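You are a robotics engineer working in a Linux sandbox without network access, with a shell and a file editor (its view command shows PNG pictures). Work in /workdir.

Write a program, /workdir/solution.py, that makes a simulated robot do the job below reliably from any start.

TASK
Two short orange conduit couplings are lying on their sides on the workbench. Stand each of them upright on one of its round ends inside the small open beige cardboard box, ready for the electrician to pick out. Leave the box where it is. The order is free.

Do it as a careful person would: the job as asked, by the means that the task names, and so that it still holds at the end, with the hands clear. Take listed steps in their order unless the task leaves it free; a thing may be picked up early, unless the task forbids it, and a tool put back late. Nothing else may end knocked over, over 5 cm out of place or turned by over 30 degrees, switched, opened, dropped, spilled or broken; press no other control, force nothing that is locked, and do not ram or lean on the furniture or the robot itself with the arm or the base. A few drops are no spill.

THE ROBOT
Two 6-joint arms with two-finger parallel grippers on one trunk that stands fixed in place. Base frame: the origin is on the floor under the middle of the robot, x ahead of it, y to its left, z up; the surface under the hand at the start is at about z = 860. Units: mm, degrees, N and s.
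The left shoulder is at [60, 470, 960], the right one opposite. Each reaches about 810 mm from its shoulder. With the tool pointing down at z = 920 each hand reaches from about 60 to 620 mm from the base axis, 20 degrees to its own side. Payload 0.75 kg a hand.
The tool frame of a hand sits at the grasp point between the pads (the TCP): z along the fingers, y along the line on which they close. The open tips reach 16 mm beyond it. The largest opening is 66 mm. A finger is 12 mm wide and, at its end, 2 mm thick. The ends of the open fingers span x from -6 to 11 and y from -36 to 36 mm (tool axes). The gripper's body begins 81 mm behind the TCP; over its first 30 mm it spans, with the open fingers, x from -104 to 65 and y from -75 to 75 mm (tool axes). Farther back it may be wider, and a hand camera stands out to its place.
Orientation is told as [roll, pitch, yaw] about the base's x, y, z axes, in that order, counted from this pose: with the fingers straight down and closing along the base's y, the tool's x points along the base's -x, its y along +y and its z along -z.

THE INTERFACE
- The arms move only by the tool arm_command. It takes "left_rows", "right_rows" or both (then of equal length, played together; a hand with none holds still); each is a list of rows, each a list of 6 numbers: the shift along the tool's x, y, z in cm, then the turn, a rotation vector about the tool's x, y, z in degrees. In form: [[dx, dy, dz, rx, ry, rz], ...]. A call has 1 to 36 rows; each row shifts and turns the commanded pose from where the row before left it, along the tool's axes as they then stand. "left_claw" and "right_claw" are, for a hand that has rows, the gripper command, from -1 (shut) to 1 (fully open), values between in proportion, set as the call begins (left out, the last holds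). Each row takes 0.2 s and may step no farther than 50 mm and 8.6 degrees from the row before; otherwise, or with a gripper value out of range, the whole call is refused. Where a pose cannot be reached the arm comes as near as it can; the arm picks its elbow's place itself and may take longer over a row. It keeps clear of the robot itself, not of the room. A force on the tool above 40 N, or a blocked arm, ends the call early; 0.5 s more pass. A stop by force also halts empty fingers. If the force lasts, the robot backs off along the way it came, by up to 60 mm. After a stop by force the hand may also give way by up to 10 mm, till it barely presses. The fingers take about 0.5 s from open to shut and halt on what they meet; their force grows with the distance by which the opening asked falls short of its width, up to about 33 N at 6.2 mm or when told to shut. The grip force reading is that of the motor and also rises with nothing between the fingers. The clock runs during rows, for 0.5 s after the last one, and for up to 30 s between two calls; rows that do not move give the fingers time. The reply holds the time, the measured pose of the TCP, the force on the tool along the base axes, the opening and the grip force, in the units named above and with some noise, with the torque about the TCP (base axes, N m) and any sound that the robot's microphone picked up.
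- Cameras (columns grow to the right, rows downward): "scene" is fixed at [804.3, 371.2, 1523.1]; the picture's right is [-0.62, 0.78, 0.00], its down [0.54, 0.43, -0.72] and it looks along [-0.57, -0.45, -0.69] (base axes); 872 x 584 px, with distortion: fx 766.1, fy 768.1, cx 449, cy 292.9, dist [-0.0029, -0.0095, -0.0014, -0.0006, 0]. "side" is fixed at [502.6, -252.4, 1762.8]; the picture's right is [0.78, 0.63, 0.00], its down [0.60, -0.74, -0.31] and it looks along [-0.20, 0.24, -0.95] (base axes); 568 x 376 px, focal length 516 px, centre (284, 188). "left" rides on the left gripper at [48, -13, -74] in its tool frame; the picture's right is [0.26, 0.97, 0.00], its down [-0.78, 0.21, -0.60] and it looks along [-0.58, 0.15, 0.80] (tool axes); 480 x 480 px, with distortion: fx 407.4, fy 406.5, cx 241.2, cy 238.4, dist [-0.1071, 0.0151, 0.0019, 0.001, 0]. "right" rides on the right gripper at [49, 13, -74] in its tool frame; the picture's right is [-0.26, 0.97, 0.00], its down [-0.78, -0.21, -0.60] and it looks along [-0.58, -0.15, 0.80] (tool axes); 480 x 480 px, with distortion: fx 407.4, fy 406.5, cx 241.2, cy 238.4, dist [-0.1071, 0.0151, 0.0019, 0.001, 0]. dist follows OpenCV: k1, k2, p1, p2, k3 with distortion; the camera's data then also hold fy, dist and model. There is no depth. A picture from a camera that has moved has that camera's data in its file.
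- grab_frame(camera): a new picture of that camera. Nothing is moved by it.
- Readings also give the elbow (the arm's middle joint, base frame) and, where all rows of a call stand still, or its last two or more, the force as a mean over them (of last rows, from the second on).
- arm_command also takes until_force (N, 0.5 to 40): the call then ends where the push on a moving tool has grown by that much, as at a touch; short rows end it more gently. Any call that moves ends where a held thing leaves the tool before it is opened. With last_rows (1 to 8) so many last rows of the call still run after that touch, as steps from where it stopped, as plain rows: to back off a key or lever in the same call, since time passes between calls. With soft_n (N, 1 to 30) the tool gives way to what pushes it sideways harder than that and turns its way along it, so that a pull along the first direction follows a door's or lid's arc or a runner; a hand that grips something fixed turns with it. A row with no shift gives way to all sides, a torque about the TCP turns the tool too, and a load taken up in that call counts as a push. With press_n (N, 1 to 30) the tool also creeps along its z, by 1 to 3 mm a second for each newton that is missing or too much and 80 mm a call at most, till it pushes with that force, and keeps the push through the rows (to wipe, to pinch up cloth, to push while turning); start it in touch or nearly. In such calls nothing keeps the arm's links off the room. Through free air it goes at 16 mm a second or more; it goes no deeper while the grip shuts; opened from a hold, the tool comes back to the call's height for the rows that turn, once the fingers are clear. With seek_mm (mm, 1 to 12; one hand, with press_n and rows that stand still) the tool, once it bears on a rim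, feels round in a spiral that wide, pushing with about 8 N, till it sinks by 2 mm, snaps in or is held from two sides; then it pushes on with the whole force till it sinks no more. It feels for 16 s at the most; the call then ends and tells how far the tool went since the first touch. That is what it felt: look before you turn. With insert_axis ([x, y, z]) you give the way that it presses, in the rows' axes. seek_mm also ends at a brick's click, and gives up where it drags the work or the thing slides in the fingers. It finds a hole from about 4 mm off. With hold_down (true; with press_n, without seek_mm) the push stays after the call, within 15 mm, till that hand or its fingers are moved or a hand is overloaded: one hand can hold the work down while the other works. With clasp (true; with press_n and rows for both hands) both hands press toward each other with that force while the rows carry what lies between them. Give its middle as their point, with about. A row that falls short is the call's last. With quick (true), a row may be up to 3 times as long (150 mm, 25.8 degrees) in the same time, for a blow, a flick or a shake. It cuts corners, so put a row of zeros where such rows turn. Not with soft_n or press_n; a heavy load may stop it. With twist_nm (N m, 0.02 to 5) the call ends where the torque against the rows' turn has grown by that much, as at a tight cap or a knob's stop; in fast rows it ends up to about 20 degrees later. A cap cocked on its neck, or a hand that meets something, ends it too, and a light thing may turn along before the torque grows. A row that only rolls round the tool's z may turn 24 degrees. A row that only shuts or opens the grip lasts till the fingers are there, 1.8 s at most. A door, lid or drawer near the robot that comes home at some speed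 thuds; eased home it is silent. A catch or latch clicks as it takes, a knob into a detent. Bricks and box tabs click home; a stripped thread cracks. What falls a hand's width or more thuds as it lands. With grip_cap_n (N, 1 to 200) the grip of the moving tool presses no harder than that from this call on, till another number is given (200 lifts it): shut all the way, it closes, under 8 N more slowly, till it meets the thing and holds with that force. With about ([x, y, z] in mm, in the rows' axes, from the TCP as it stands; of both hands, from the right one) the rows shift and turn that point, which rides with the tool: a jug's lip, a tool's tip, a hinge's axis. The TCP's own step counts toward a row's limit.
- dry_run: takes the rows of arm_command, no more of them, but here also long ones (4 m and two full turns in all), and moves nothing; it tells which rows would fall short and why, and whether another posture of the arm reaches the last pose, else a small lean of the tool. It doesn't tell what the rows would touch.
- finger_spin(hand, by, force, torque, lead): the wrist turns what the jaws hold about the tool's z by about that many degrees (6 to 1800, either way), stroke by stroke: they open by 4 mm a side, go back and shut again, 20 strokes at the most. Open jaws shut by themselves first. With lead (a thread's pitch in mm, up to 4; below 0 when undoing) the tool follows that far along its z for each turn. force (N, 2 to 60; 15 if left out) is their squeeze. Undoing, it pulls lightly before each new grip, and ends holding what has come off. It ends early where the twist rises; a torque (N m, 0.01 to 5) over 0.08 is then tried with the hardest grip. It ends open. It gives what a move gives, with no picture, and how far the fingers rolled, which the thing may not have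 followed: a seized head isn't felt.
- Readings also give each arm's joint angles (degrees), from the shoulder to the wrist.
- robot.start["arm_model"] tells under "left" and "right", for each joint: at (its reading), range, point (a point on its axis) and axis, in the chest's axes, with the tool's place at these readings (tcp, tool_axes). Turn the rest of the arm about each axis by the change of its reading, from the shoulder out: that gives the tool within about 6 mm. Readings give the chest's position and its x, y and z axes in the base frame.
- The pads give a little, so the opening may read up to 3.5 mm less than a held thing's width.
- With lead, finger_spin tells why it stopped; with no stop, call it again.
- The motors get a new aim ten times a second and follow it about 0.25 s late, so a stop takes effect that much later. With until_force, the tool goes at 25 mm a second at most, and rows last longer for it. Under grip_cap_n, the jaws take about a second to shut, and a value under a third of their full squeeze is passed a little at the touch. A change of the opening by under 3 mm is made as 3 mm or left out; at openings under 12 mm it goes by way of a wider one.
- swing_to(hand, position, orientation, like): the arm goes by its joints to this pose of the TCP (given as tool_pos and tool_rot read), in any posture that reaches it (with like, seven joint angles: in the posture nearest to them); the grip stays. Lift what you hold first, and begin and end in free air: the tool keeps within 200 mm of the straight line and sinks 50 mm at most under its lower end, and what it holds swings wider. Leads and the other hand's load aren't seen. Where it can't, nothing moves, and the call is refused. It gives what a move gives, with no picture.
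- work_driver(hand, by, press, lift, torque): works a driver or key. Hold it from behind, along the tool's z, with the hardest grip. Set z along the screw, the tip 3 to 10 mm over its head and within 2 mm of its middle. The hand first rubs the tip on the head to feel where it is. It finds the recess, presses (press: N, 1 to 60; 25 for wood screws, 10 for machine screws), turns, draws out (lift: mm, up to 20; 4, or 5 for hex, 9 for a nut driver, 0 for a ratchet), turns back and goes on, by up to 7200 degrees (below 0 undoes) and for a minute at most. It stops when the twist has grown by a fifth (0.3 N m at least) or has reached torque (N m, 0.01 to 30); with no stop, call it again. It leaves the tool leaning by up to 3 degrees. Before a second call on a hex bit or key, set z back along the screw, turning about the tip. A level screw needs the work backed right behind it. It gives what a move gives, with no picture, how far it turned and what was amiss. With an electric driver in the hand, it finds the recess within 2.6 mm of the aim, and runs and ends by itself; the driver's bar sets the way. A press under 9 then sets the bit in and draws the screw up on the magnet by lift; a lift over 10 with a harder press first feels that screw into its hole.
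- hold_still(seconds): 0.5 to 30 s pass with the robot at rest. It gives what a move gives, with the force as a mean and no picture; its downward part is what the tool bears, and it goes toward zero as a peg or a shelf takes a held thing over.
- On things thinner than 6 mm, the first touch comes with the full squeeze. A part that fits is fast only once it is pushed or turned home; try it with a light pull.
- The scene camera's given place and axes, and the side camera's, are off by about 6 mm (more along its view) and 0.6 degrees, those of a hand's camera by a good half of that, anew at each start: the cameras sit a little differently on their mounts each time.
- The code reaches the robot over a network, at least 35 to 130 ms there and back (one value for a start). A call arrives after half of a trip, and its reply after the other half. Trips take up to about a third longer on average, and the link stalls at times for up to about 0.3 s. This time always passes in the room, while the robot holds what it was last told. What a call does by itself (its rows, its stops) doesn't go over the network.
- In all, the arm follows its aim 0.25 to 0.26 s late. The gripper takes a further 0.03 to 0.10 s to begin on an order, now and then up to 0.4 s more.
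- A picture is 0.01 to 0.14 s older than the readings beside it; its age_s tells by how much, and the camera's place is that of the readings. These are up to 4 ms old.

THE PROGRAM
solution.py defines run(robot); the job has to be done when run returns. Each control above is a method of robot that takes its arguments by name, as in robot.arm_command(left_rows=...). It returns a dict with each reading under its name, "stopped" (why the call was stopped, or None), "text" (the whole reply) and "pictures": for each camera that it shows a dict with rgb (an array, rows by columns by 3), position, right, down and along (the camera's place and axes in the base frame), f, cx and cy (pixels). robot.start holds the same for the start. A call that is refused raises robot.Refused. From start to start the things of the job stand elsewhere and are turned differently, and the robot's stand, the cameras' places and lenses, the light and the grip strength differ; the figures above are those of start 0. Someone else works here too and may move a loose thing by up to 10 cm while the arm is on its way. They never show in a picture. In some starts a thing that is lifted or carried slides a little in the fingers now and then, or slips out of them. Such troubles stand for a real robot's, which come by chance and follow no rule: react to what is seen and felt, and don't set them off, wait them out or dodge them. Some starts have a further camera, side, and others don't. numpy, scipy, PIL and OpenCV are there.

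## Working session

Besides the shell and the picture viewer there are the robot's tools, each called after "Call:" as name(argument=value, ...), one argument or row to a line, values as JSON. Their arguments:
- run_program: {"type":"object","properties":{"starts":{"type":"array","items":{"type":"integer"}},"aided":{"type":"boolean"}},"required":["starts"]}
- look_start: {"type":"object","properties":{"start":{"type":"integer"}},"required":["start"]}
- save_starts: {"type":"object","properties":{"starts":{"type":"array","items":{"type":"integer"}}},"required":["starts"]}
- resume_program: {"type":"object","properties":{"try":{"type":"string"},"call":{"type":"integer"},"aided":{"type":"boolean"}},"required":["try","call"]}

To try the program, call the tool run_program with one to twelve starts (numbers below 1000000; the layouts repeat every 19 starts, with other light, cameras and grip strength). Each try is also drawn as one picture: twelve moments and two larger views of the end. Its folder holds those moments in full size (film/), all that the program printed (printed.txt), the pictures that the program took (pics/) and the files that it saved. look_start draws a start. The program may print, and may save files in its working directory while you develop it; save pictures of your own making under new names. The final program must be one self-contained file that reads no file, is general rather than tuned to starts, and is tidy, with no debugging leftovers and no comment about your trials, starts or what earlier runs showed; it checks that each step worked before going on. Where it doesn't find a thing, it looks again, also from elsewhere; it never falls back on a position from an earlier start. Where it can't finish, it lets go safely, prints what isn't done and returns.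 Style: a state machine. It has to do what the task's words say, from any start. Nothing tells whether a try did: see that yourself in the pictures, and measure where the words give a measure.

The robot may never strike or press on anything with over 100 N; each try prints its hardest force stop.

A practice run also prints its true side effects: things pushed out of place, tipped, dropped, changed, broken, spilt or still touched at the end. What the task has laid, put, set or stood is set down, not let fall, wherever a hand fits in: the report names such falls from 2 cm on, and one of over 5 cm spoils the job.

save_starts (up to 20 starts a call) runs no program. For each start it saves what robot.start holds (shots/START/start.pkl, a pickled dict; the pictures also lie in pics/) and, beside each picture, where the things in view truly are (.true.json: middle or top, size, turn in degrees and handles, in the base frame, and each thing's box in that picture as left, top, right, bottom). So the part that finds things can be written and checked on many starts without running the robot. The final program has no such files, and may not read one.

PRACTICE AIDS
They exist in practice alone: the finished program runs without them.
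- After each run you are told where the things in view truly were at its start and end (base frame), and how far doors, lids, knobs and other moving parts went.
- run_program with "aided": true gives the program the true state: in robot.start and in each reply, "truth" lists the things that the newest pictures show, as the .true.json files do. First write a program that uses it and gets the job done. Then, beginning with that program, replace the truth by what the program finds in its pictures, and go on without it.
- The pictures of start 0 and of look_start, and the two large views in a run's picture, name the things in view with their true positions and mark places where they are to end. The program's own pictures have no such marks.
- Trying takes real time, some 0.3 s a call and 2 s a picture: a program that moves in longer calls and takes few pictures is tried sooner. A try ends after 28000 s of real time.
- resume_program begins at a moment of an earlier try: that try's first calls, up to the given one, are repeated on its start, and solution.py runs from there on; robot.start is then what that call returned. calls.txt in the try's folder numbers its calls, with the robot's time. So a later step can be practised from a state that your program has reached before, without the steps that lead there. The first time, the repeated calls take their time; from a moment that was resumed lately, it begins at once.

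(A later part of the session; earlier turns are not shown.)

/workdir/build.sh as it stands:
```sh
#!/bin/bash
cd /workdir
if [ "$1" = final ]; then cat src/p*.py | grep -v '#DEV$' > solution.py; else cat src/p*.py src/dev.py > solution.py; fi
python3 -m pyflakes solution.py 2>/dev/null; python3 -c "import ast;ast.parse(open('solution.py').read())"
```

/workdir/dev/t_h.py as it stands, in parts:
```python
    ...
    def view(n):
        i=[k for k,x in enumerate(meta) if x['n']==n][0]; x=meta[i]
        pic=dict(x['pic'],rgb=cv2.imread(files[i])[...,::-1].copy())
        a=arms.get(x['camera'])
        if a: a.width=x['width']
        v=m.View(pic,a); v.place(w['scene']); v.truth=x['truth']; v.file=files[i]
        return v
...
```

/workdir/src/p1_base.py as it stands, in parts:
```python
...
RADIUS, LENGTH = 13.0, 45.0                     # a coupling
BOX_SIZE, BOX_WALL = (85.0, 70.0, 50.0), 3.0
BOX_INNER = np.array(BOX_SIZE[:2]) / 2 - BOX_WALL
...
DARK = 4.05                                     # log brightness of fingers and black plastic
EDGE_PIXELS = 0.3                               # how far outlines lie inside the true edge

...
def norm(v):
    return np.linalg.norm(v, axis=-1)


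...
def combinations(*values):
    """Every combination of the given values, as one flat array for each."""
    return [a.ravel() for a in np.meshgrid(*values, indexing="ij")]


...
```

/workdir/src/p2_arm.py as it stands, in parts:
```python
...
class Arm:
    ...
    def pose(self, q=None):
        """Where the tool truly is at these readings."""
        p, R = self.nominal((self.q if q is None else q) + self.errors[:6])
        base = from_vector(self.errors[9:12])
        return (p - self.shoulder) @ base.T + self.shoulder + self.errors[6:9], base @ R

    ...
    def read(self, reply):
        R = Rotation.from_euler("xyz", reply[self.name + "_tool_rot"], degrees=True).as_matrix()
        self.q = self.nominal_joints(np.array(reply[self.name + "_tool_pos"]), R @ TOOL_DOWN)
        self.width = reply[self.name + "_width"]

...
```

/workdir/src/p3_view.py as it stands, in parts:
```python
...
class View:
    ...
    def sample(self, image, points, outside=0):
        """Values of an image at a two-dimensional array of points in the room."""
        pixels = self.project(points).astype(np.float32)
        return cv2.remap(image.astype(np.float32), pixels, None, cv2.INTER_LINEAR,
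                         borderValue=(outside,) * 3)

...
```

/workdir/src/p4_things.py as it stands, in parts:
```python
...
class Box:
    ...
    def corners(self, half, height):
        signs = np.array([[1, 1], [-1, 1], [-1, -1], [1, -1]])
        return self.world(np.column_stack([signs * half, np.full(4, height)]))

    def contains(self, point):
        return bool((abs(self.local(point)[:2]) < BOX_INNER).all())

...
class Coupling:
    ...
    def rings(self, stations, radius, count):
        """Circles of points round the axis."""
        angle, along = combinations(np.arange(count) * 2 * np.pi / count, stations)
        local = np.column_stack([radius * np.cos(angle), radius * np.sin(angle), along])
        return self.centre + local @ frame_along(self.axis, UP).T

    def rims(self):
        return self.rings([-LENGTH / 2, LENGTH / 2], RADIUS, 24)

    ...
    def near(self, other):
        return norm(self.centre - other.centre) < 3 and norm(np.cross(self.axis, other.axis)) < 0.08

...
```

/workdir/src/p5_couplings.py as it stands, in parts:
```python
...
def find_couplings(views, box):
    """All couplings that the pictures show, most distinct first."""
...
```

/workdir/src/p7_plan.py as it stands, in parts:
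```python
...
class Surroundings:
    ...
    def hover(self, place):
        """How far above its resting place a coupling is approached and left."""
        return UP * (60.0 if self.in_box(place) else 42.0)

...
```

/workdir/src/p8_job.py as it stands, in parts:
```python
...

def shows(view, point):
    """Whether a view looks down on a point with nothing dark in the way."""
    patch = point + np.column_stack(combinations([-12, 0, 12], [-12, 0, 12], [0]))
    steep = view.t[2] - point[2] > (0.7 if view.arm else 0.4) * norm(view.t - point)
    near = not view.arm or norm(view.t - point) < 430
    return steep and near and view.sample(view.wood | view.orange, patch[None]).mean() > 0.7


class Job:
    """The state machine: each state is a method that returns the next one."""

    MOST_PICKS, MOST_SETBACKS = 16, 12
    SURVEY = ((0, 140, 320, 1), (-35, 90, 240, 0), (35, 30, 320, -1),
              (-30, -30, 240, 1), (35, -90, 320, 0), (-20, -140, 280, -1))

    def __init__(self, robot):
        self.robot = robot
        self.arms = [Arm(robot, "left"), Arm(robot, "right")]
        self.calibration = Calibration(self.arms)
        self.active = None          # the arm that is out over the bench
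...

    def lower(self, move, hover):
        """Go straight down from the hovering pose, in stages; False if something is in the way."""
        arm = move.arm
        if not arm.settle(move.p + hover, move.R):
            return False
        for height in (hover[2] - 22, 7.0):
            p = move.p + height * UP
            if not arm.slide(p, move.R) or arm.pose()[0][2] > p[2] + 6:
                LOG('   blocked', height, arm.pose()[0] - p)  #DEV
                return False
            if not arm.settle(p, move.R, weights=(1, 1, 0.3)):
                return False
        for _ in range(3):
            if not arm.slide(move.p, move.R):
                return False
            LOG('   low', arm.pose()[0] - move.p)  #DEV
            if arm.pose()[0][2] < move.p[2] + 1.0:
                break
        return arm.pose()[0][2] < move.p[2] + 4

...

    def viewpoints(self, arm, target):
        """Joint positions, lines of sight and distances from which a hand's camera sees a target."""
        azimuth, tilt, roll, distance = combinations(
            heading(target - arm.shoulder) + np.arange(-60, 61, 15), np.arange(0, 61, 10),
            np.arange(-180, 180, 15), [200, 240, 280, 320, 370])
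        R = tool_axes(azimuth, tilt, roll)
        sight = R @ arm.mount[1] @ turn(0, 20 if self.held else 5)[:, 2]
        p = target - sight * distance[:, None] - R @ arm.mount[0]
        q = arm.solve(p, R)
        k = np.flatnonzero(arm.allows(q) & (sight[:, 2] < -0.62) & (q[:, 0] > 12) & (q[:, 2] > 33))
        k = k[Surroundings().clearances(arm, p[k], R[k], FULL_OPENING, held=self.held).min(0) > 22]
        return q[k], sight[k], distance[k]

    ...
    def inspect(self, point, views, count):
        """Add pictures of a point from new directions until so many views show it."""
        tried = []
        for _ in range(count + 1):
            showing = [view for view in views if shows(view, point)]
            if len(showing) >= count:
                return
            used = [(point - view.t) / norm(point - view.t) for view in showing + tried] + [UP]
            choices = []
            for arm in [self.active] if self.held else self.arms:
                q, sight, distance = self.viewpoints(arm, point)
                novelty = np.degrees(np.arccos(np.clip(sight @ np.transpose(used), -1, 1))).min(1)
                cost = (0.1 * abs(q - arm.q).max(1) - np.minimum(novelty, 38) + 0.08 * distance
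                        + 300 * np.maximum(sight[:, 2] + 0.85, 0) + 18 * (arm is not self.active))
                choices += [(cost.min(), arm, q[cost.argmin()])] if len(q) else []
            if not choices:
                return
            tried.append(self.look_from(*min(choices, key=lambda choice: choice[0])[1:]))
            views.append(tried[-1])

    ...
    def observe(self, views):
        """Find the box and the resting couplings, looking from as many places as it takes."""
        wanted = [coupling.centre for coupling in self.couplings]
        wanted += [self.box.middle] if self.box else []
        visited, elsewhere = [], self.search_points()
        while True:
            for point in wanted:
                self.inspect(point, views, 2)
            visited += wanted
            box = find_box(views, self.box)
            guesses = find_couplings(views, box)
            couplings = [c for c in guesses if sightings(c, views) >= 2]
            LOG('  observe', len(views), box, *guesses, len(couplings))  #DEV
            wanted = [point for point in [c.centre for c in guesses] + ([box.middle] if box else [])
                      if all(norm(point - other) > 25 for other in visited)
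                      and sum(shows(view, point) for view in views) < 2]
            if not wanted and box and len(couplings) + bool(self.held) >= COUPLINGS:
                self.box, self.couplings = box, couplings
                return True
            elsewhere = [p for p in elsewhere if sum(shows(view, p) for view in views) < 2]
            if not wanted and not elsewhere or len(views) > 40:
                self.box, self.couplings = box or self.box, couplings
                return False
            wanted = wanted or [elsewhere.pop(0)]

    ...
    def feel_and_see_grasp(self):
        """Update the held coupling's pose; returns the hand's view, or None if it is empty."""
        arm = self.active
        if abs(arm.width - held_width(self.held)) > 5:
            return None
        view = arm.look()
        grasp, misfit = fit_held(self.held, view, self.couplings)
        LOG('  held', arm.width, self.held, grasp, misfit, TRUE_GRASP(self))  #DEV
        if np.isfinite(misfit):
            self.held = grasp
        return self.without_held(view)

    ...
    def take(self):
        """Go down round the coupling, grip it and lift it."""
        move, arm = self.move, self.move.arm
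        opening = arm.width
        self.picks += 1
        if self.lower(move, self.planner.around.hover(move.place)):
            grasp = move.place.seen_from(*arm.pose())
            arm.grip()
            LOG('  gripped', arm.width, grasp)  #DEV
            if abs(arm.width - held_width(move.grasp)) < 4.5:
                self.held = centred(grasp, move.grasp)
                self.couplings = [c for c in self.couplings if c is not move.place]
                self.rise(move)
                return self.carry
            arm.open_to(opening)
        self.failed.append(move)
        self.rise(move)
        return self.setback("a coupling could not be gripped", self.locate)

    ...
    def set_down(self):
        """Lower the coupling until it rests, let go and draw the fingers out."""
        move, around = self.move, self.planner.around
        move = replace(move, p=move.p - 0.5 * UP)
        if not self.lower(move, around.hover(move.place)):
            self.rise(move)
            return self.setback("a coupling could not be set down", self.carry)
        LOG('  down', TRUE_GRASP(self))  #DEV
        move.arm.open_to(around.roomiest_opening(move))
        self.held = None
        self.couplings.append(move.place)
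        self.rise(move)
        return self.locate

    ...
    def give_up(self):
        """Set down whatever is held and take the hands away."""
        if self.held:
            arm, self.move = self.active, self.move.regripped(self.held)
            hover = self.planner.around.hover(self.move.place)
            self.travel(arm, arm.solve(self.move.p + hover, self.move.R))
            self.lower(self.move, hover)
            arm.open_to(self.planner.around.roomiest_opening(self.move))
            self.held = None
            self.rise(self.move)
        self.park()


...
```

```bash
cd /workdir && python3 - <<'E'
p='src/p1_base.py'; s=open(p).read()
s=s.replace("EDGE_PIXELS = 0.3 ","EDGE_PIXELS = 0.55")
open(p,'w').write(s)
p='src/p4_things.py'; s=open(p).read()
s=s.replace("return self.rings([-LENGTH / 2, LENGTH / 2], RADIUS, 24)","return self.rings([-LENGTH / 2, LENGTH / 2], RADIUS + 0.3, 24)")
s=s.replace("return norm(self.centre - other.centre) < 3 and norm(np.cross(self.axis, other.axis)) < 0.08","return norm(self.centre - other.centre) < 3.5 and norm(np.cross(self.axis, other.axis)) < 0.09")
open(p,'w').write(s)
p='src/p8_job.py'; s=open(p).read()
a=s.index('def shows('); b=s.index('class Job')
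s=s[:a]+s[b:]
s=s.replace('''    def viewpoints(self''','''    def shows(self, view, point):
        """Whether a view looks down on a point with nothing dark in the way."""
        patch = point + np.column_stack(combinations([-12, 0, 12], [-12, 0, 12], [0]))
        if self.box and self.box.contains(point):
            patch = np.vstack([self.box.corners(BOX_INNER + out, BOX_SIZE[2]) for out in (1.5, 6)])
        steep = view.t[2] - point[2] > (0.7 if view.arm else 0.4) * norm(view.t - point)
        near = not view.arm or norm(view.t - point) < 430
        return steep and near and view.sample(view.wood | view.orange, patch[None]).mean() > 0.7

    def viewpoints(self''')
s=s.replace(" shows(view, point)]"," self.shows(view, point)]").replace("sum(shows(","sum(self.shows(")
s=s.replace('''            guesses = find_couplings(views, box)
''','''            self.box = box or self.box
            guesses = find_couplings(views, box)
''')
s=s.replace("self.box, self.couplings = box, couplings","self.couplings = couplings").replace("self.box, self.couplings = box or self.box, couplings","self.couplings = couplings")
s=s.replace("if np.isfinite(misfit):\n            self.held = grasp","if not grasp.near(self.held):\n            self.held = grasp")
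s=s.replace("def lower(self, move, hover):","def lower(self, move, hover, slack):").replace("return arm.pose()[0][2] < move.p[2] + 4","return arm.pose()[0][2] < move.p[2] + slack")
s=s.replace("self.lower(move, self.planner.around.hover(move.place)):","self.lower(move, self.planner.around.hover(move.place), 4.0):").replace("self.lower(move, around.hover(move.place)):","self.lower(move, around.hover(move.place), 8.0):").replace("self.lower(self.move, hover)","self.lower(self.move, hover, 8.0)")
s=s.replace("MOST_PICKS, MOST_SETBACKS = 16, 12","MOST_PICKS, MOST_SETBACKS = 16, 16")
open(p,'w').write(s)
E
grep -n "shows" src/p8_job.py; ./build.sh
```

```text
107:    def shows(self, view, point):
141:            showing = [view for view in views if self.shows(view, point)]
179:                      and sum(self.shows(view, point) for view in views) < 2]
183:            elsewhere = [p for p in elsewhere if sum(self.shows(view, p) for view in views) < 2]
```

Call:
run_program(
  starts=[0,1,2,3,4,6,7,8,9,11,12,13],
  aided=true,
)

```text
start 0: the program ran to its end; ended at 366 s after 201 calls; force stops 0; side effects: none; picture: runs/010_start0/film.png
truly, at the start (base frame, mm): conduit coupling middle [423.0, -236.0, 873.0], turned -9.0 degrees; small open box middle [502.0, -5.0, 885.0], turned -106.0 degrees; conduit coupling middle [469.0, 181.0, 873.0], turned 95.0 degrees; cordless drill direction switch middle [520.0, -75.0, 896.0], turned to 0.0 degrees (shut 0.0, open 40.0); cordless drill middle [527.0, -174.0, 891.0], turned 0.0 degrees; cordless drill trigger middle [558.0, -170.0, 891.0], slid to -0.0 (shut 0.0, open 7.0); battery pack middle [524.0, -285.0, 891.0], turned 0.0 degrees; battery charger middle [400.0, -390.0, 889.0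], turned -180.0 degrees; cordless drill chuck middle [615.0, -120.0, 891.0], turned to 0.0 degrees (shut 0.0, open 360.0); pack one charge check button middle [579.0, -286.0, 879.0], slid to -0.0 (shut 0.0, open 4.0)
truly, at the end (base frame, mm): conduit coupling middle [499.0, -21.0, 886.0], turned -76.0 degrees; small open box middle [502.0, -5.0, 885.0], turned -106.0 degrees; conduit coupling middle [520.0, 5.0, 886.0], turned 152.0 degrees; battery charger plug middle [325.0, -588.0, 1020.0], turned -180.0 degrees; battery charger cord middle [348.0, -542.0, 894.0]; battery charger middle [400.0, -390.0, 889.0], turned -180.0 degrees; battery pack middle [524.0, -285.0, 891.0], turned 0.0 degrees; pack one charge check button middle [579.0, -286.0, 879.0], slid to -0.0 (shut 0.0, open 4.0); cordless drill middle [527.0, -174.0, 891.0], turned 0.0 degrees; battery pack middle [624.0, -515.0, 891.0], turned 0.0 degrees; brad nailer middle [650.0, -419.0, 891.0], turned 0.0 degrees; cordless drill trigger middle [558.0, -170.0, 891.0], slid to -0.0 (shut 0.0, open 7.0)
truly, parts that move: cordless drill direction switch turns from 0 (shut) to 40 (open) degrees: 0 at the start, 0 to 0 on the way, 0 at the end; cordless drill trigger slides from 0 (shut) to 7 (open) mm: -0 at the start, -0 to -0 on the way, -0 at the end; cordless drill chuck turns from 0 (shut) to 360 (open) degrees: 0 at the start, 0 to 0 on the way, 0 at the end; pack one charge check button slides from 0 (shut) to 4 (open) mm: -0 at the start, -0 to -0 on the way, -0 at the end; impact driver direction switch turns from 0 (shut) to 40 (open) degrees: 0 at the start, 0 to 0 on the way, 0 at the end; brad nailer trigger slides from 0 (shut) to 7 (open) mm: -0 at the start, -0 to -0 on the way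, -0 at the end; nailer safety nose slides from 0 (shut) to 6 (open) mm: -0 at the start, -0 to -0 on the way, -0 at the end
Both couplings stand upright in the box.

start 1: the program ran to its end; ended at 328 s after 189 calls; force stops 1, the hardest at 40 N; side effects: none; picture: runs/010_start1/film.png
truly, at the start (base frame, mm): conduit coupling middle [470.0, -98.0, 873.0], turned 105.0 degrees; small open box middle [436.0, 14.0, 885.0], turned 60.0 degrees; conduit coupling middle [628.0, 116.0, 873.0], turned 150.0 degrees; battery charger middle [500.0, -340.0, 889.0], turned -180.0 degrees; cordless drill middle [627.0, -124.0, 891.0], turned 0.0 degrees; battery pack middle [624.0, -235.0, 891.0], turned 0.0 degrees; cordless drill direction switch middle [620.0, -25.0, 896.0], turned to 0.0 degrees (shut 0.0, open 40.0); battery charger plug middle [425.0, -538.0, 1020.0], turned -180.0 degrees; cordless drill trigger middle [658.0, -120.0, 891.0], slid to -0.0 (shut 0.0, open 7.0); battery charger cord middle [448.0, -492.0, 894.0]; pack one charge check button middle [679.0, -236.0, 879.0], slid to -0.0 (shut 0.0, open 4.0)
truly, at the end (base frame, mm): conduit coupling middle [426.0, -6.0, 886.0], turned 35.0 degrees; small open box middle [436.0, 14.0, 885.0], turned 59.0 degrees; conduit coupling middle [444.0, 26.0, 886.0], turned -97.0 degrees; battery charger plug middle [425.0, -538.0, 1020.0], turned -180.0 degrees; battery charger cord middle [448.0, -492.0, 894.0]; battery charger middle [500.0, -340.0, 889.0], turned -180.0 degrees
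truly, parts that move: cordless drill direction switch turns from 0 (shut) to 40 (open) degrees: 0 at the start, 0 to 0 on the way, 0 at the end; cordless drill trigger slides from 0 (shut) to 7 (open) mm: -0 at the start, -0 to -0 on the way, -0 at the end; pack one charge check button slides from 0 (shut) to 4 (open) mm: -0 at the start, -0 to -0 on the way, -0 at the end; cordless drill chuck turns from 0 (shut) to 360 (open) degrees: 0 at the start, 0 to 0 on the way, 0 at the end; brad nailer trigger slides from 0 (shut) to 7 (open) mm: -0 at the start, -0 to -0 on the way, -0 at the end; impact driver direction switch turns from 0 (shut) to 40 (open) degrees: 0 at the start, 0 to 0 on the way, 0 at the end; impact driver chuck turns from 0 (shut) to 360 (open) degrees: 0 at the start, 0 to 0 on the way, 0 at the end
Both couplings stand upright in the box.

start 2: the program ran to its end; ended at 362 s after 193 calls; force stops 0; side effects: none; picture: runs/010_start2/film.png
truly, at the start (base frame, mm): conduit coupling middle [602.0, -209.0, 873.0], turned 45.0 degrees; small open box middle [532.0, 61.0, 885.0], turned 164.0 degrees; conduit coupling middle [656.0, 166.0, 873.0], turned 51.0 degrees
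truly, at the end (base frame, mm): conduit coupling middle [602.0, -209.0, 873.0], turned 45.0 degrees; small open box middle [532.0, 61.0, 885.0], turned 164.0 degrees; conduit coupling middle [417.0, 23.0, 873.0], turned -180.0 degrees
truly, parts that move: cordless drill direction switch turns from 0 (shut) to 40 (open) degrees: 0 at the start, 0 to 0 on the way, 0 at the end; cordless drill chuck turns from 0 (shut) to 360 (open) degrees: 0 at the start, 0 to 0 on the way, 0 at the end; impact driver direction switch turns from 0 (shut) to 40 (open) degrees: 0 at the start, 0 to 0 on the way, 0 at the end; cordless drill trigger slides from 0 (shut) to 7 (open) mm: -0 at the start, -0 to -0 on the way, -0 at the end; impact driver chuck turns from 0 (shut) to 360 (open) degrees: 0 at the start, 0 to 0 on the way, 0 at the end; impact driver trigger slides from 0 (shut) to 7 (open) mm: -0 at the start, -0 to -0 on the way, -0 at the end; brad nailer trigger slides from 0 (shut) to 7 (open) mm: -0 at the start, -0 to -0 on the way, -0 at the end; nailer safety nose slides from 0 (shut) to 6 (open) mm: -0 at the start, -0 to -0 on the way, -0 at the end
Not done: 0 of 2 couplings stand in the box; things were moved.

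start 3: the program ran to its end; ended at 240 s after 124 calls; force stops 0; side effects: none; picture: runs/010_start3/film.png
truly, at the start (base frame, mm): conduit coupling middle [329.0, -170.0, 873.0], turned 9.0 degrees; small open box middle [515.0, 28.0, 885.0], turned 99.0 degrees; conduit coupling middle [501.0, 170.0, 873.0], turned -79.0 degrees; cordless drill direction switch middle [570.0, -75.0, 896.0], turned to 0.0 degrees (shut 0.0, open 40.0); cordless drill middle [577.0, -174.0, 891.0], turned 0.0 degrees; battery charger middle [450.0, -390.0, 889.0], turned -180.0 degrees; battery pack middle [574.0, -285.0, 891.0], turned 0.0 degrees; cordless drill trigger middle [608.0, -170.0, 891.0], slid to -0.0 (shut 0.0, open 7.0)
truly, at the end (base frame, mm): conduit coupling middle [514.0, 41.0, 886.0], turned 169.0 degrees; small open box middle [515.0, 27.0, 885.0], turned 99.0 degrees; conduit coupling middle [533.0, 14.0, 886.0], turned 141.0 degrees; battery charger cord middle [398.0, -542.0, 894.0]; battery charger middle [450.0, -390.0, 889.0], turned -180.0 degrees; battery pack middle [574.0, -285.0, 891.0], turned 0.0 degrees
truly, parts that move: cordless drill direction switch turns from 0 (shut) to 40 (open) degrees: 0 at the start, 0 to 0 on the way, 0 at the end; cordless drill trigger slides from 0 (shut) to 7 (open) mm: -0 at the start, -0 to -0 on the way, -0 at the end; cordless drill chuck turns from 0 (shut) to 360 (open) degrees: 0 at the start, 0 to 0 on the way, 0 at the end; impact driver direction switch turns from 0 (shut) to 40 (open) degrees: 0 at the start, 0 to 0 on the way, 0 at the end; pack one charge check button slides from 0 (shut) to 4 (open) mm: -0 at the start, -0 to -0 on the way, -0 at the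 end; brad nailer trigger slides from 0 (shut) to 7 (open) mm: -0 at the start, -0 to -0 on the way, -0 at the end; nailer safety nose slides from 0 (shut) to 6 (open) mm: -0 at the start, -0 to -0 on the way, -0 at the end
Both couplings stand upright in the box.

start 4: the program ran to its end; ended at 299 s after 172 calls; force stops 2, the hardest at 40 N; side effects: none; picture: runs/010_start4/film.png
truly, at the start (base frame, mm): conduit coupling middle [468.0, 7.0, 873.0], turned -130.0 degrees; small open box middle [353.0, 48.0, 885.0], turned -62.0 degrees; conduit coupling middle [578.0, 43.0, 873.0], turned -65.0 degrees; cordless drill direction switch middle [520.0, -75.0, 896.0], turned to 0.0 degrees (shut 0.0, open 40.0); cordless drill middle [527.0, -174.0, 891.0], turned 0.0 degrees; cordless drill trigger middle [558.0, -170.0, 891.0], slid to -0.0 (shut 0.0, open 7.0); battery pack middle [524.0, -285.0, 891.0], turned 0.0 degrees; battery charger middle [400.0, -390.0, 889.0], turned -180.0 degrees; cordless drill chuck middle [615.0, -120.0, 891.0], turned to 0.0 degrees (shut 0.0, open 360.0); pack one charge check button middle [579.0, -286.0, 879.0], slid to -0.0 (shut 0.0, open 4.0)
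truly, at the end (base frame, mm): conduit coupling middle [364.0, 26.0, 886.0], turned -174.0 degrees; small open box middle [353.0, 48.0, 885.0], turned -62.0 degrees; conduit coupling middle [346.0, 59.0, 886.0], turned -85.0 degrees; battery charger plug middle [325.0, -588.0, 1020.0], turned -180.0 degrees; battery charger middle [400.0, -390.0, 889.0], turned -180.0 degrees; battery charger cord middle [348.0, -542.0, 894.0]; battery pack middle [524.0, -285.0, 891.0], turned 0.0 degrees; pack one charge check button middle [579.0, -286.0, 879.0], slid to -0.0 (shut 0.0, open 4.0); cordless drill middle [527.0, -174.0, 891.0], turned 0.0 degrees; cordless drill trigger middle [558.0, -170.0, 891.0], slid to -0.0 (shut 0.0, open 7.0); brad nailer middle [650.0, -419.0, 891.0], turned 0.0 degrees; battery pack middle [624.0, -515.0, 891.0], turned 0.0 degrees
truly, parts that move: cordless drill direction switch turns from 0 (shut) to 40 (open) degrees: 0 at the start, 0 to 0 on the way, 0 at the end; cordless drill trigger slides from 0 (shut) to 7 (open) mm: -0 at the start, -0 to -0 on the way, -0 at the end; cordless drill chuck turns from 0 (shut) to 360 (open) degrees: 0 at the start, 0 to 0 on the way, 0 at the end; pack one charge check button slides from 0 (shut) to 4 (open) mm: -0 at the start, -0 to -0 on the way, -0 at the end; impact driver direction switch turns from 0 (shut) to 40 (open) degrees: 0 at the start, 0 to 0 on the way, 0 at the end; brad nailer trigger slides from 0 (shut) to 7 (open) mm: -0 at the start, -0 to -0 on the way, -0 at the end; nailer safety nose slides from 0 (shut) to 6 (open) mm: -0 at the start, -0 to -0 on the way, -0 at the end; impact driver trigger slides from 0 (shut) to 7 (open) mm: -0 at the start, -0 to -0 on the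 way, -0 at the end
Both couplings stand upright in the box.

start 6: the program ran to its end; ended at 287 s after 155 calls; force stops 0; side effects: none; picture: runs/010_start6/film.png
truly, at the start (base frame, mm): conduit coupling middle [318.0, -122.0, 873.0], turned 146.0 degrees; small open box middle [327.0, 40.0, 885.0], turned 155.0 degrees; conduit coupling middle [675.0, 92.0, 873.0], turned 70.0 degrees; cordless drill direction switch middle [520.0, -125.0, 896.0], turned to 0.0 degrees (shut 0.0, open 40.0); cordless drill middle [527.0, -224.0, 891.0], turned 0.0 degrees; cordless drill trigger middle [558.0, -220.0, 891.0], slid to -0.0 (shut 0.0, open 7.0); battery pack middle [524.0, -335.0, 891.0], turned 0.0 degrees; cordless drill chuck middle [615.0, -170.0, 891.0], turned to 0.0 degrees (shut 0.0, open 360.0); battery charger middle [400.0, -440.0, 889.0], turned -180.0 degrees; pack one charge check button middle [579.0, -336.0, 879.0], slid to -0.0 (shut 0.0, open 4.0)
truly, at the end (base frame, mm): conduit coupling middle [344.0, 39.0, 886.0], turned -96.0 degrees; small open box middle [327.0, 40.0, 885.0], turned 155.0 degrees; conduit coupling middle [307.0, 49.0, 886.0], turned 10.0 degrees; battery charger plug middle [325.0, -638.0, 1020.0], turned -180.0 degrees; battery charger middle [400.0, -440.0, 889.0], turned -180.0 degrees; battery charger cord middle [348.0, -592.0, 894.0]; battery pack middle [524.0, -335.0, 891.0], turned 0.0 degrees; cordless drill middle [527.0, -224.0, 891.0], turned 0.0 degrees; pack one charge check button middle [579.0, -336.0, 879.0], slid to -0.0 (shut 0.0, open 4.0); cordless drill trigger middle [558.0, -220.0, 891.0], slid to -0.0 (shut 0.0, open 7.0); cordless drill direction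 switch middle [520.0, -125.0, 896.0], turned to 0.0 degrees (shut 0.0, open 40.0)
truly, parts that move: cordless drill direction switch turns from 0 (shut) to 40 (open) degrees: 0 at the start, 0 to 0 on the way, 0 at the end; cordless drill trigger slides from 0 (shut) to 7 (open) mm: -0 at the start, -0 to -0 on the way, -0 at the end; cordless drill chuck turns from 0 (shut) to 360 (open) degrees: 0 at the start, 0 to 0 on the way, 0 at the end; pack one charge check button slides from 0 (shut) to 4 (open) mm: -0 at the start, -0 to -0 on the way, -0 at the end; impact driver direction switch turns from 0 (shut) to 40 (open) degrees: 0 at the start, 0 to 0 on the way, 0 at the end; brad nailer trigger slides from 0 (shut) to 7 (open) mm: -0 at the start, -0 to -0 on the way, -0 at the end; nailer safety nose slides from 0 (shut) to 6 (open) mm: -0 at the start, -0 to -0 on the way, -0 at the end; impact driver trigger slides from 0 (shut) to 7 (open) mm: -0 at the start, -0 to -0 on the way, -0 at the end
Both couplings stand upright in the box.

start 7: the program ran to its end; ended at 232 s after 130 calls; force stops 0; side effects: none; picture: runs/010_start7/film.png
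truly, at the start (base frame, mm): conduit coupling middle [374.0, -56.0, 873.0], turned -84.0 degrees; small open box middle [500.0, 194.0, 885.0], turned -173.0 degrees; conduit coupling middle [608.0, 226.0, 873.0], turned 124.0 degrees; cordless drill direction switch middle [570.0, -25.0, 896.0], turned to 0.0 degrees (shut 0.0, open 40.0); cordless drill middle [577.0, -124.0, 891.0], turned 0.0 degrees; cordless drill trigger middle [608.0, -120.0, 891.0], slid to -0.0 (shut 0.0, open 7.0); battery pack middle [574.0, -235.0, 891.0], turned 0.0 degrees; battery charger middle [450.0, -340.0, 889.0], turned -180.0 degrees; cordless drill chuck middle [665.0, -70.0, 891.0], turned to 0.0 degrees (shut 0.0, open 360.0)
truly, at the end (base frame, mm): conduit coupling middle [515.0, 195.0, 886.0], turned 14.0 degrees; small open box middle [500.0, 194.0, 885.0], turned -173.0 degrees; conduit coupling middle [487.0, 178.0, 886.0], turned -87.0 degrees; battery charger plug middle [375.0, -538.0, 1020.0], turned -180.0 degrees; battery charger cord middle [398.0, -492.0, 894.0]; battery charger middle [450.0, -340.0, 889.0], turned -180.0 degrees; battery pack middle [574.0, -235.0, 891.0], turned 0.0 degrees
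truly, parts that move: cordless drill direction switch turns from 0 (shut) to 40 (open) degrees: 0 at the start, 0 to 0 on the way, 0 at the end; cordless drill trigger slides from 0 (shut) to 7 (open) mm: -0 at the start, -0 to -0 on the way, -0 at the end; cordless drill chuck turns from 0 (shut) to 360 (open) degrees: 0 at the start, 0 to 0 on the way, 0 at the end; impact driver direction switch turns from 0 (shut) to 40 (open) degrees: 0 at the start, 0 to 0 on the way, 0 at the end; pack one charge check button slides from 0 (shut) to 4 (open) mm: -0 at the start, -0 to -0 on the way, -0 at the end
Both couplings stand upright in the box.

start 8: the program ran to its end; ended at 366 s after 218 calls; force stops 0; side effects: none; picture: runs/010_start8/film.png
truly, at the start (base frame, mm): conduit coupling middle [404.0, -325.0, 873.0], turned -4.0 degrees; small open box middle [329.0, -160.0, 885.0], turned 130.0 degrees; conduit coupling middle [553.0, -47.0, 873.0], turned 57.0 degrees; battery charger middle [400.0, -440.0, 889.0], turned -180.0 degrees; battery pack middle [524.0, -335.0, 891.0], turned 0.0 degrees; cordless drill middle [527.0, -224.0, 891.0], turned 0.0 degrees; battery charger cord middle [348.0, -592.0, 894.0]; cordless drill trigger middle [558.0, -220.0, 891.0], slid to -0.0 (shut 0.0, open 7.0); cordless drill direction switch middle [520.0, -125.0, 896.0], turned to 0.0 degrees (shut 0.0, open 40.0)
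truly, at the end (base frame, mm): conduit coupling middle [320.0, -148.0, 886.0], turned -75.0 degrees; small open box middle [329.0, -160.0, 885.0], turned 130.0 degrees; conduit coupling middle [343.0, -176.0, 886.0], turned 127.0 degrees; battery charger middle [400.0, -440.0, 889.0], turned -180.0 degrees; battery charger cord middle [348.0, -592.0, 894.0]; battery pack middle [524.0, -335.0, 891.0], turned 0.0 degrees; cordless drill middle [527.0, -224.0, 891.0], turned 0.0 degrees; cordless drill trigger middle [558.0, -220.0, 891.0], slid to -0.0 (shut 0.0, open 7.0); cordless drill direction switch middle [520.0, -125.0, 896.0], turned to 0.0 degrees (shut 0.0, open 40.0)
truly, parts that move: cordless drill trigger slides from 0 (shut) to 7 (open) mm: -0 at the start, -0 to -0 on the way, -0 at the end; cordless drill direction switch turns from 0 (shut) to 40 (open) degrees: 0 at the start, 0 to 0 on the way, 0 at the end; cordless drill chuck turns from 0 (shut) to 360 (open) degrees: 0 at the start, 0 to 0 on the way, 0 at the end; impact driver direction switch turns from 0 (shut) to 40 (open) degrees: 0 at the start, 0 to 0 on the way, 0 at the end; brad nailer trigger slides from 0 (shut) to 7 (open) mm: -0 at the start, -0 to -0 on the way, -0 at the end; nailer safety nose slides from 0 (shut) to 6 (open) mm: -0 at the start, -0 to -0 on the way, -0 at the end; impact driver trigger slides from 0 (shut) to 7 (open) mm: -0 at the start, -0 to -0 on the way, -0 at the end; impact driver chuck turns from 0 (shut) to 360 (open) degrees: 0 at the start, 0 to 0 on the way, 0 at the end
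Both couplings stand upright in the box.

start 9: the program ran to its end; ended at 241 s after 131 calls; force stops 0; side effects: none; picture: runs/010_start9/film.png
truly, at the start (base frame, mm): conduit coupling middle [288.0, -123.0, 873.0], turned 113.0 degrees; small open box middle [349.0, 69.0, 885.0], turned 10.0 degrees; conduit coupling middle [549.0, 24.0, 873.0], turned -7.0 degrees; cordless drill direction switch middle [520.0, -25.0, 896.0], turned to 0.0 degrees (shut 0.0, open 40.0); cordless drill middle [527.0, -124.0, 891.0], turned 0.0 degrees; battery charger middle [400.0, -340.0, 889.0], turned -180.0 degrees; cordless drill trigger middle [558.0, -120.0, 891.0], slid to -0.0 (shut 0.0, open 7.0); battery pack middle [524.0, -235.0, 891.0], turned 0.0 degrees; cordless drill chuck middle [615.0, -70.0, 891.0], turned to 0.0 degrees (shut 0.0, open 360.0); pack one charge check button middle [579.0, -236.0, 879.0], slid to -0.0 (shut 0.0, open 4.0); battery charger plug middle [325.0, -538.0, 1020.0], turned -180.0 degrees
truly, at the end (base frame, mm): conduit coupling middle [363.0, 82.0, 886.0], turned -55.0 degrees; small open box middle [350.0, 69.0, 885.0], turned 9.0 degrees; conduit coupling middle [336.0, 66.0, 886.0], turned 25.0 degrees; battery charger plug middle [325.0, -538.0, 1020.0], turned -180.0 degrees; battery charger cord middle [348.0, -492.0, 894.0]; battery charger middle [400.0, -340.0, 889.0], turned -180.0 degrees; battery pack middle [524.0, -235.0, 891.0], turned 0.0 degrees; pack one charge check button middle [579.0, -236.0, 879.0], slid to -0.0 (shut 0.0, open 4.0); battery pack middle [624.0, -465.0, 891.0], turned 0.0 degrees
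truly, parts that move: cordless drill direction switch turns from 0 (shut) to 40 (open) degrees: 0 at the start, 0 to 0 on the way, 0 at the end; cordless drill trigger slides from 0 (shut) to 7 (open) mm: -0 at the start, -0 to -0 on the way, -0 at the end; cordless drill chuck turns from 0 (shut) to 360 (open) degrees: 0 at the start, 0 to 0 on the way, 0 at the end; pack one charge check button slides from 0 (shut) to 4 (open) mm: -0 at the start, -0 to -0 on the way, -0 at the end; impact driver direction switch turns from 0 (shut) to 40 (open) degrees: 0 at the start, 0 to 0 on the way, 0 at the end; brad nailer trigger slides from 0 (shut) to 7 (open) mm: -0 at the start, -0 to -0 on the way, -0 at the end; nailer safety nose slides from 0 (shut) to 6 (open) mm: -0 at the start, -0 to -0 on the way, -0 at the end
Both couplings stand upright in the box.

start 11: the program ran to its end; ended at 303 s after 166 calls; force stops 0; side effects: none; picture: runs/010_start11/film.png
truly, at the start (base frame, mm): conduit coupling middle [395.0, -196.0, 873.0], turned 30.0 degrees; small open box middle [531.0, 1.0, 885.0], turned -58.0 degrees; conduit coupling middle [485.0, 155.0, 873.0], turned 54.0 degrees; cordless drill direction switch middle [570.0, -75.0, 896.0], turned to 0.0 degrees (shut 0.0, open 40.0); cordless drill middle [577.0, -174.0, 891.0], turned 0.0 degrees; cordless drill trigger middle [608.0, -170.0, 891.0], slid to -0.0 (shut 0.0, open 7.0); battery charger middle [450.0, -390.0, 889.0], turned -180.0 degrees; battery pack middle [574.0, -285.0, 891.0], turned 0.0 degrees; cordless drill chuck middle [665.0, -120.0, 891.0], turned to 0.0 degrees (shut 0.0, open 360.0)
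truly, at the end (base frame, mm): conduit coupling middle [522.0, -15.0, 886.0], turned -83.0 degrees; small open box middle [530.0, -1.0, 885.0], turned -56.0 degrees; conduit coupling middle [540.0, 12.0, 886.0], turned -62.0 degrees; battery charger cord middle [398.0, -542.0, 894.0]; battery charger middle [450.0, -390.0, 889.0], turned -180.0 degrees; battery pack middle [574.0, -285.0, 891.0], turned 0.0 degrees
truly, parts that move: cordless drill direction switch turns from 0 (shut) to 40 (open) degrees: 0 at the start, 0 to 0 on the way, 0 at the end; cordless drill trigger slides from 0 (shut) to 7 (open) mm: -0 at the start, -0 to -0 on the way, -0 at the end; cordless drill chuck turns from 0 (shut) to 360 (open) degrees: 0 at the start, 0 to 0 on the way, 0 at the end; impact driver direction switch turns from 0 (shut) to 40 (open) degrees: 0 at the start, 0 to 0 on the way, 0 at the end; pack one charge check button slides from 0 (shut) to 4 (open) mm: -0 at the start, -0 to -0 on the way, -0 at the end; brad nailer trigger slides from 0 (shut) to 7 (open) mm: -0 at the start, -0 to -0 on the way, -0 at the end; nailer safety nose slides from 0 (shut) to 6 (open) mm: -0 at the start, -0 to -0 on the way, -0 at the end; glue stick slides from 0 (shut) to 50 (open) mm: 0 at the start, 0 to 0 on the way, 0 at the end
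Both couplings stand upright in the box.

start 12: the program ran to its end; ended at 302 s after 177 calls; force stops 0; side effects: none; picture: runs/010_start12/film.png
truly, at the start (base frame, mm): conduit coupling middle [602.0, 52.0, 873.0], turned 98.0 degrees; small open box middle [429.0, 198.0, 885.0], turned 115.0 degrees; conduit coupling middle [591.0, 237.0, 873.0], turned 158.0 degrees; battery charger plug middle [425.0, -538.0, 1020.0], turned -180.0 degrees; battery charger cord middle [448.0, -492.0, 894.0]; battery charger middle [500.0, -340.0, 889.0], turned -180.0 degrees; cordless drill direction switch middle [620.0, -25.0, 896.0], turned to 0.0 degrees (shut 0.0, open 40.0)
truly, at the end (base frame, mm): conduit coupling middle [420.0, 218.0, 886.0], turned 31.0 degrees; small open box middle [429.0, 198.0, 885.0], turned 115.0 degrees; conduit coupling middle [437.0, 183.0, 886.0], turned -160.0 degrees; battery charger plug middle [425.0, -538.0, 1020.0], turned -180.0 degrees; battery charger cord middle [448.0, -492.0, 894.0]; battery charger middle [500.0, -340.0, 889.0], turned -180.0 degrees
truly, parts that move: cordless drill direction switch turns from 0 (shut) to 40 (open) degrees: 0 at the start, 0 to 0 on the way, 0 at the end; cordless drill chuck turns from 0 (shut) to 360 (open) degrees: 0 at the start, 0 to 0 on the way, 0 at the end; cordless drill trigger slides from 0 (shut) to 7 (open) mm: -0 at the start, -0 to -0 on the way, -0 at the end; brad nailer trigger slides from 0 (shut) to 7 (open) mm: -0 at the start, -0 to -0 on the way, -0 at the end; impact driver direction switch turns from 0 (shut) to 40 (open) degrees: 0 at the start, 0 to 0 on the way, 0 at the end; nailer safety nose slides from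 0 (shut) to 6 (open) mm: -0 at the start, -0 to -0 on the way, -0 at the end
Both couplings stand upright in the box.

start 13: the program ran to its end; ended at 301 s after 184 calls; force stops 0; side effects: none; picture: runs/010_start13/film.png
truly, at the start (base frame, mm): conduit coupling middle [485.0, 73.0, 873.0], turned -177.0 degrees; small open box middle [363.0, 135.0, 885.0], turned -90.0 degrees; conduit coupling middle [505.0, 230.0, 873.0], turned -133.0 degrees; battery charger plug middle [375.0, -538.0, 1020.0], turned -180.0 degrees; battery charger cord middle [398.0, -492.0, 894.0]; battery charger middle [450.0, -340.0, 889.0], turned -180.0 degrees; cordless drill direction switch middle [570.0, -25.0, 896.0], turned to 0.0 degrees (shut 0.0, open 40.0)
truly, at the end (base frame, mm): conduit coupling middle [363.0, 119.0, 886.0], turned 127.0 degrees; small open box middle [362.0, 134.0, 885.0], turned -91.0 degrees; conduit coupling middle [363.0, 154.0, 886.0], turned 76.0 degrees; battery charger plug middle [375.0, -538.0, 1020.0], turned -180.0 degrees; battery charger cord middle [398.0, -492.0, 894.0]; battery charger middle [450.0, -340.0, 889.0], turned -180.0 degrees; battery pack middle [574.0, -235.0, 891.0], turned 0.0 degrees
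truly, parts that move: cordless drill direction switch turns from 0 (shut) to 40 (open) degrees: 0 at the start, 0 to 0 on the way, 0 at the end; cordless drill chuck turns from 0 (shut) to 360 (open) degrees: 0 at the start, 0 to 0 on the way, 0 at the end; cordless drill trigger slides from 0 (shut) to 7 (open) mm: -0 at the start, -0 to -0 on the way, -0 at the end; impact driver direction switch turns from 0 (shut) to 40 (open) degrees: 0 at the start, 0 to 0 on the way, 0 at the end; brad nailer trigger slides from 0 (shut) to 7 (open) mm: -0 at the start, -0 to -0 on the way, -0 at the end; nailer safety nose slides from 0 (shut) to 6 (open) mm: -0 at the start, -0 to -0 on the way, -0 at the end; glue stick slides from 0 (shut) to 50 (open) mm: 0 at the start, 0 to 0 on the way, 0 at the end
Both couplings stand upright in the box.
```

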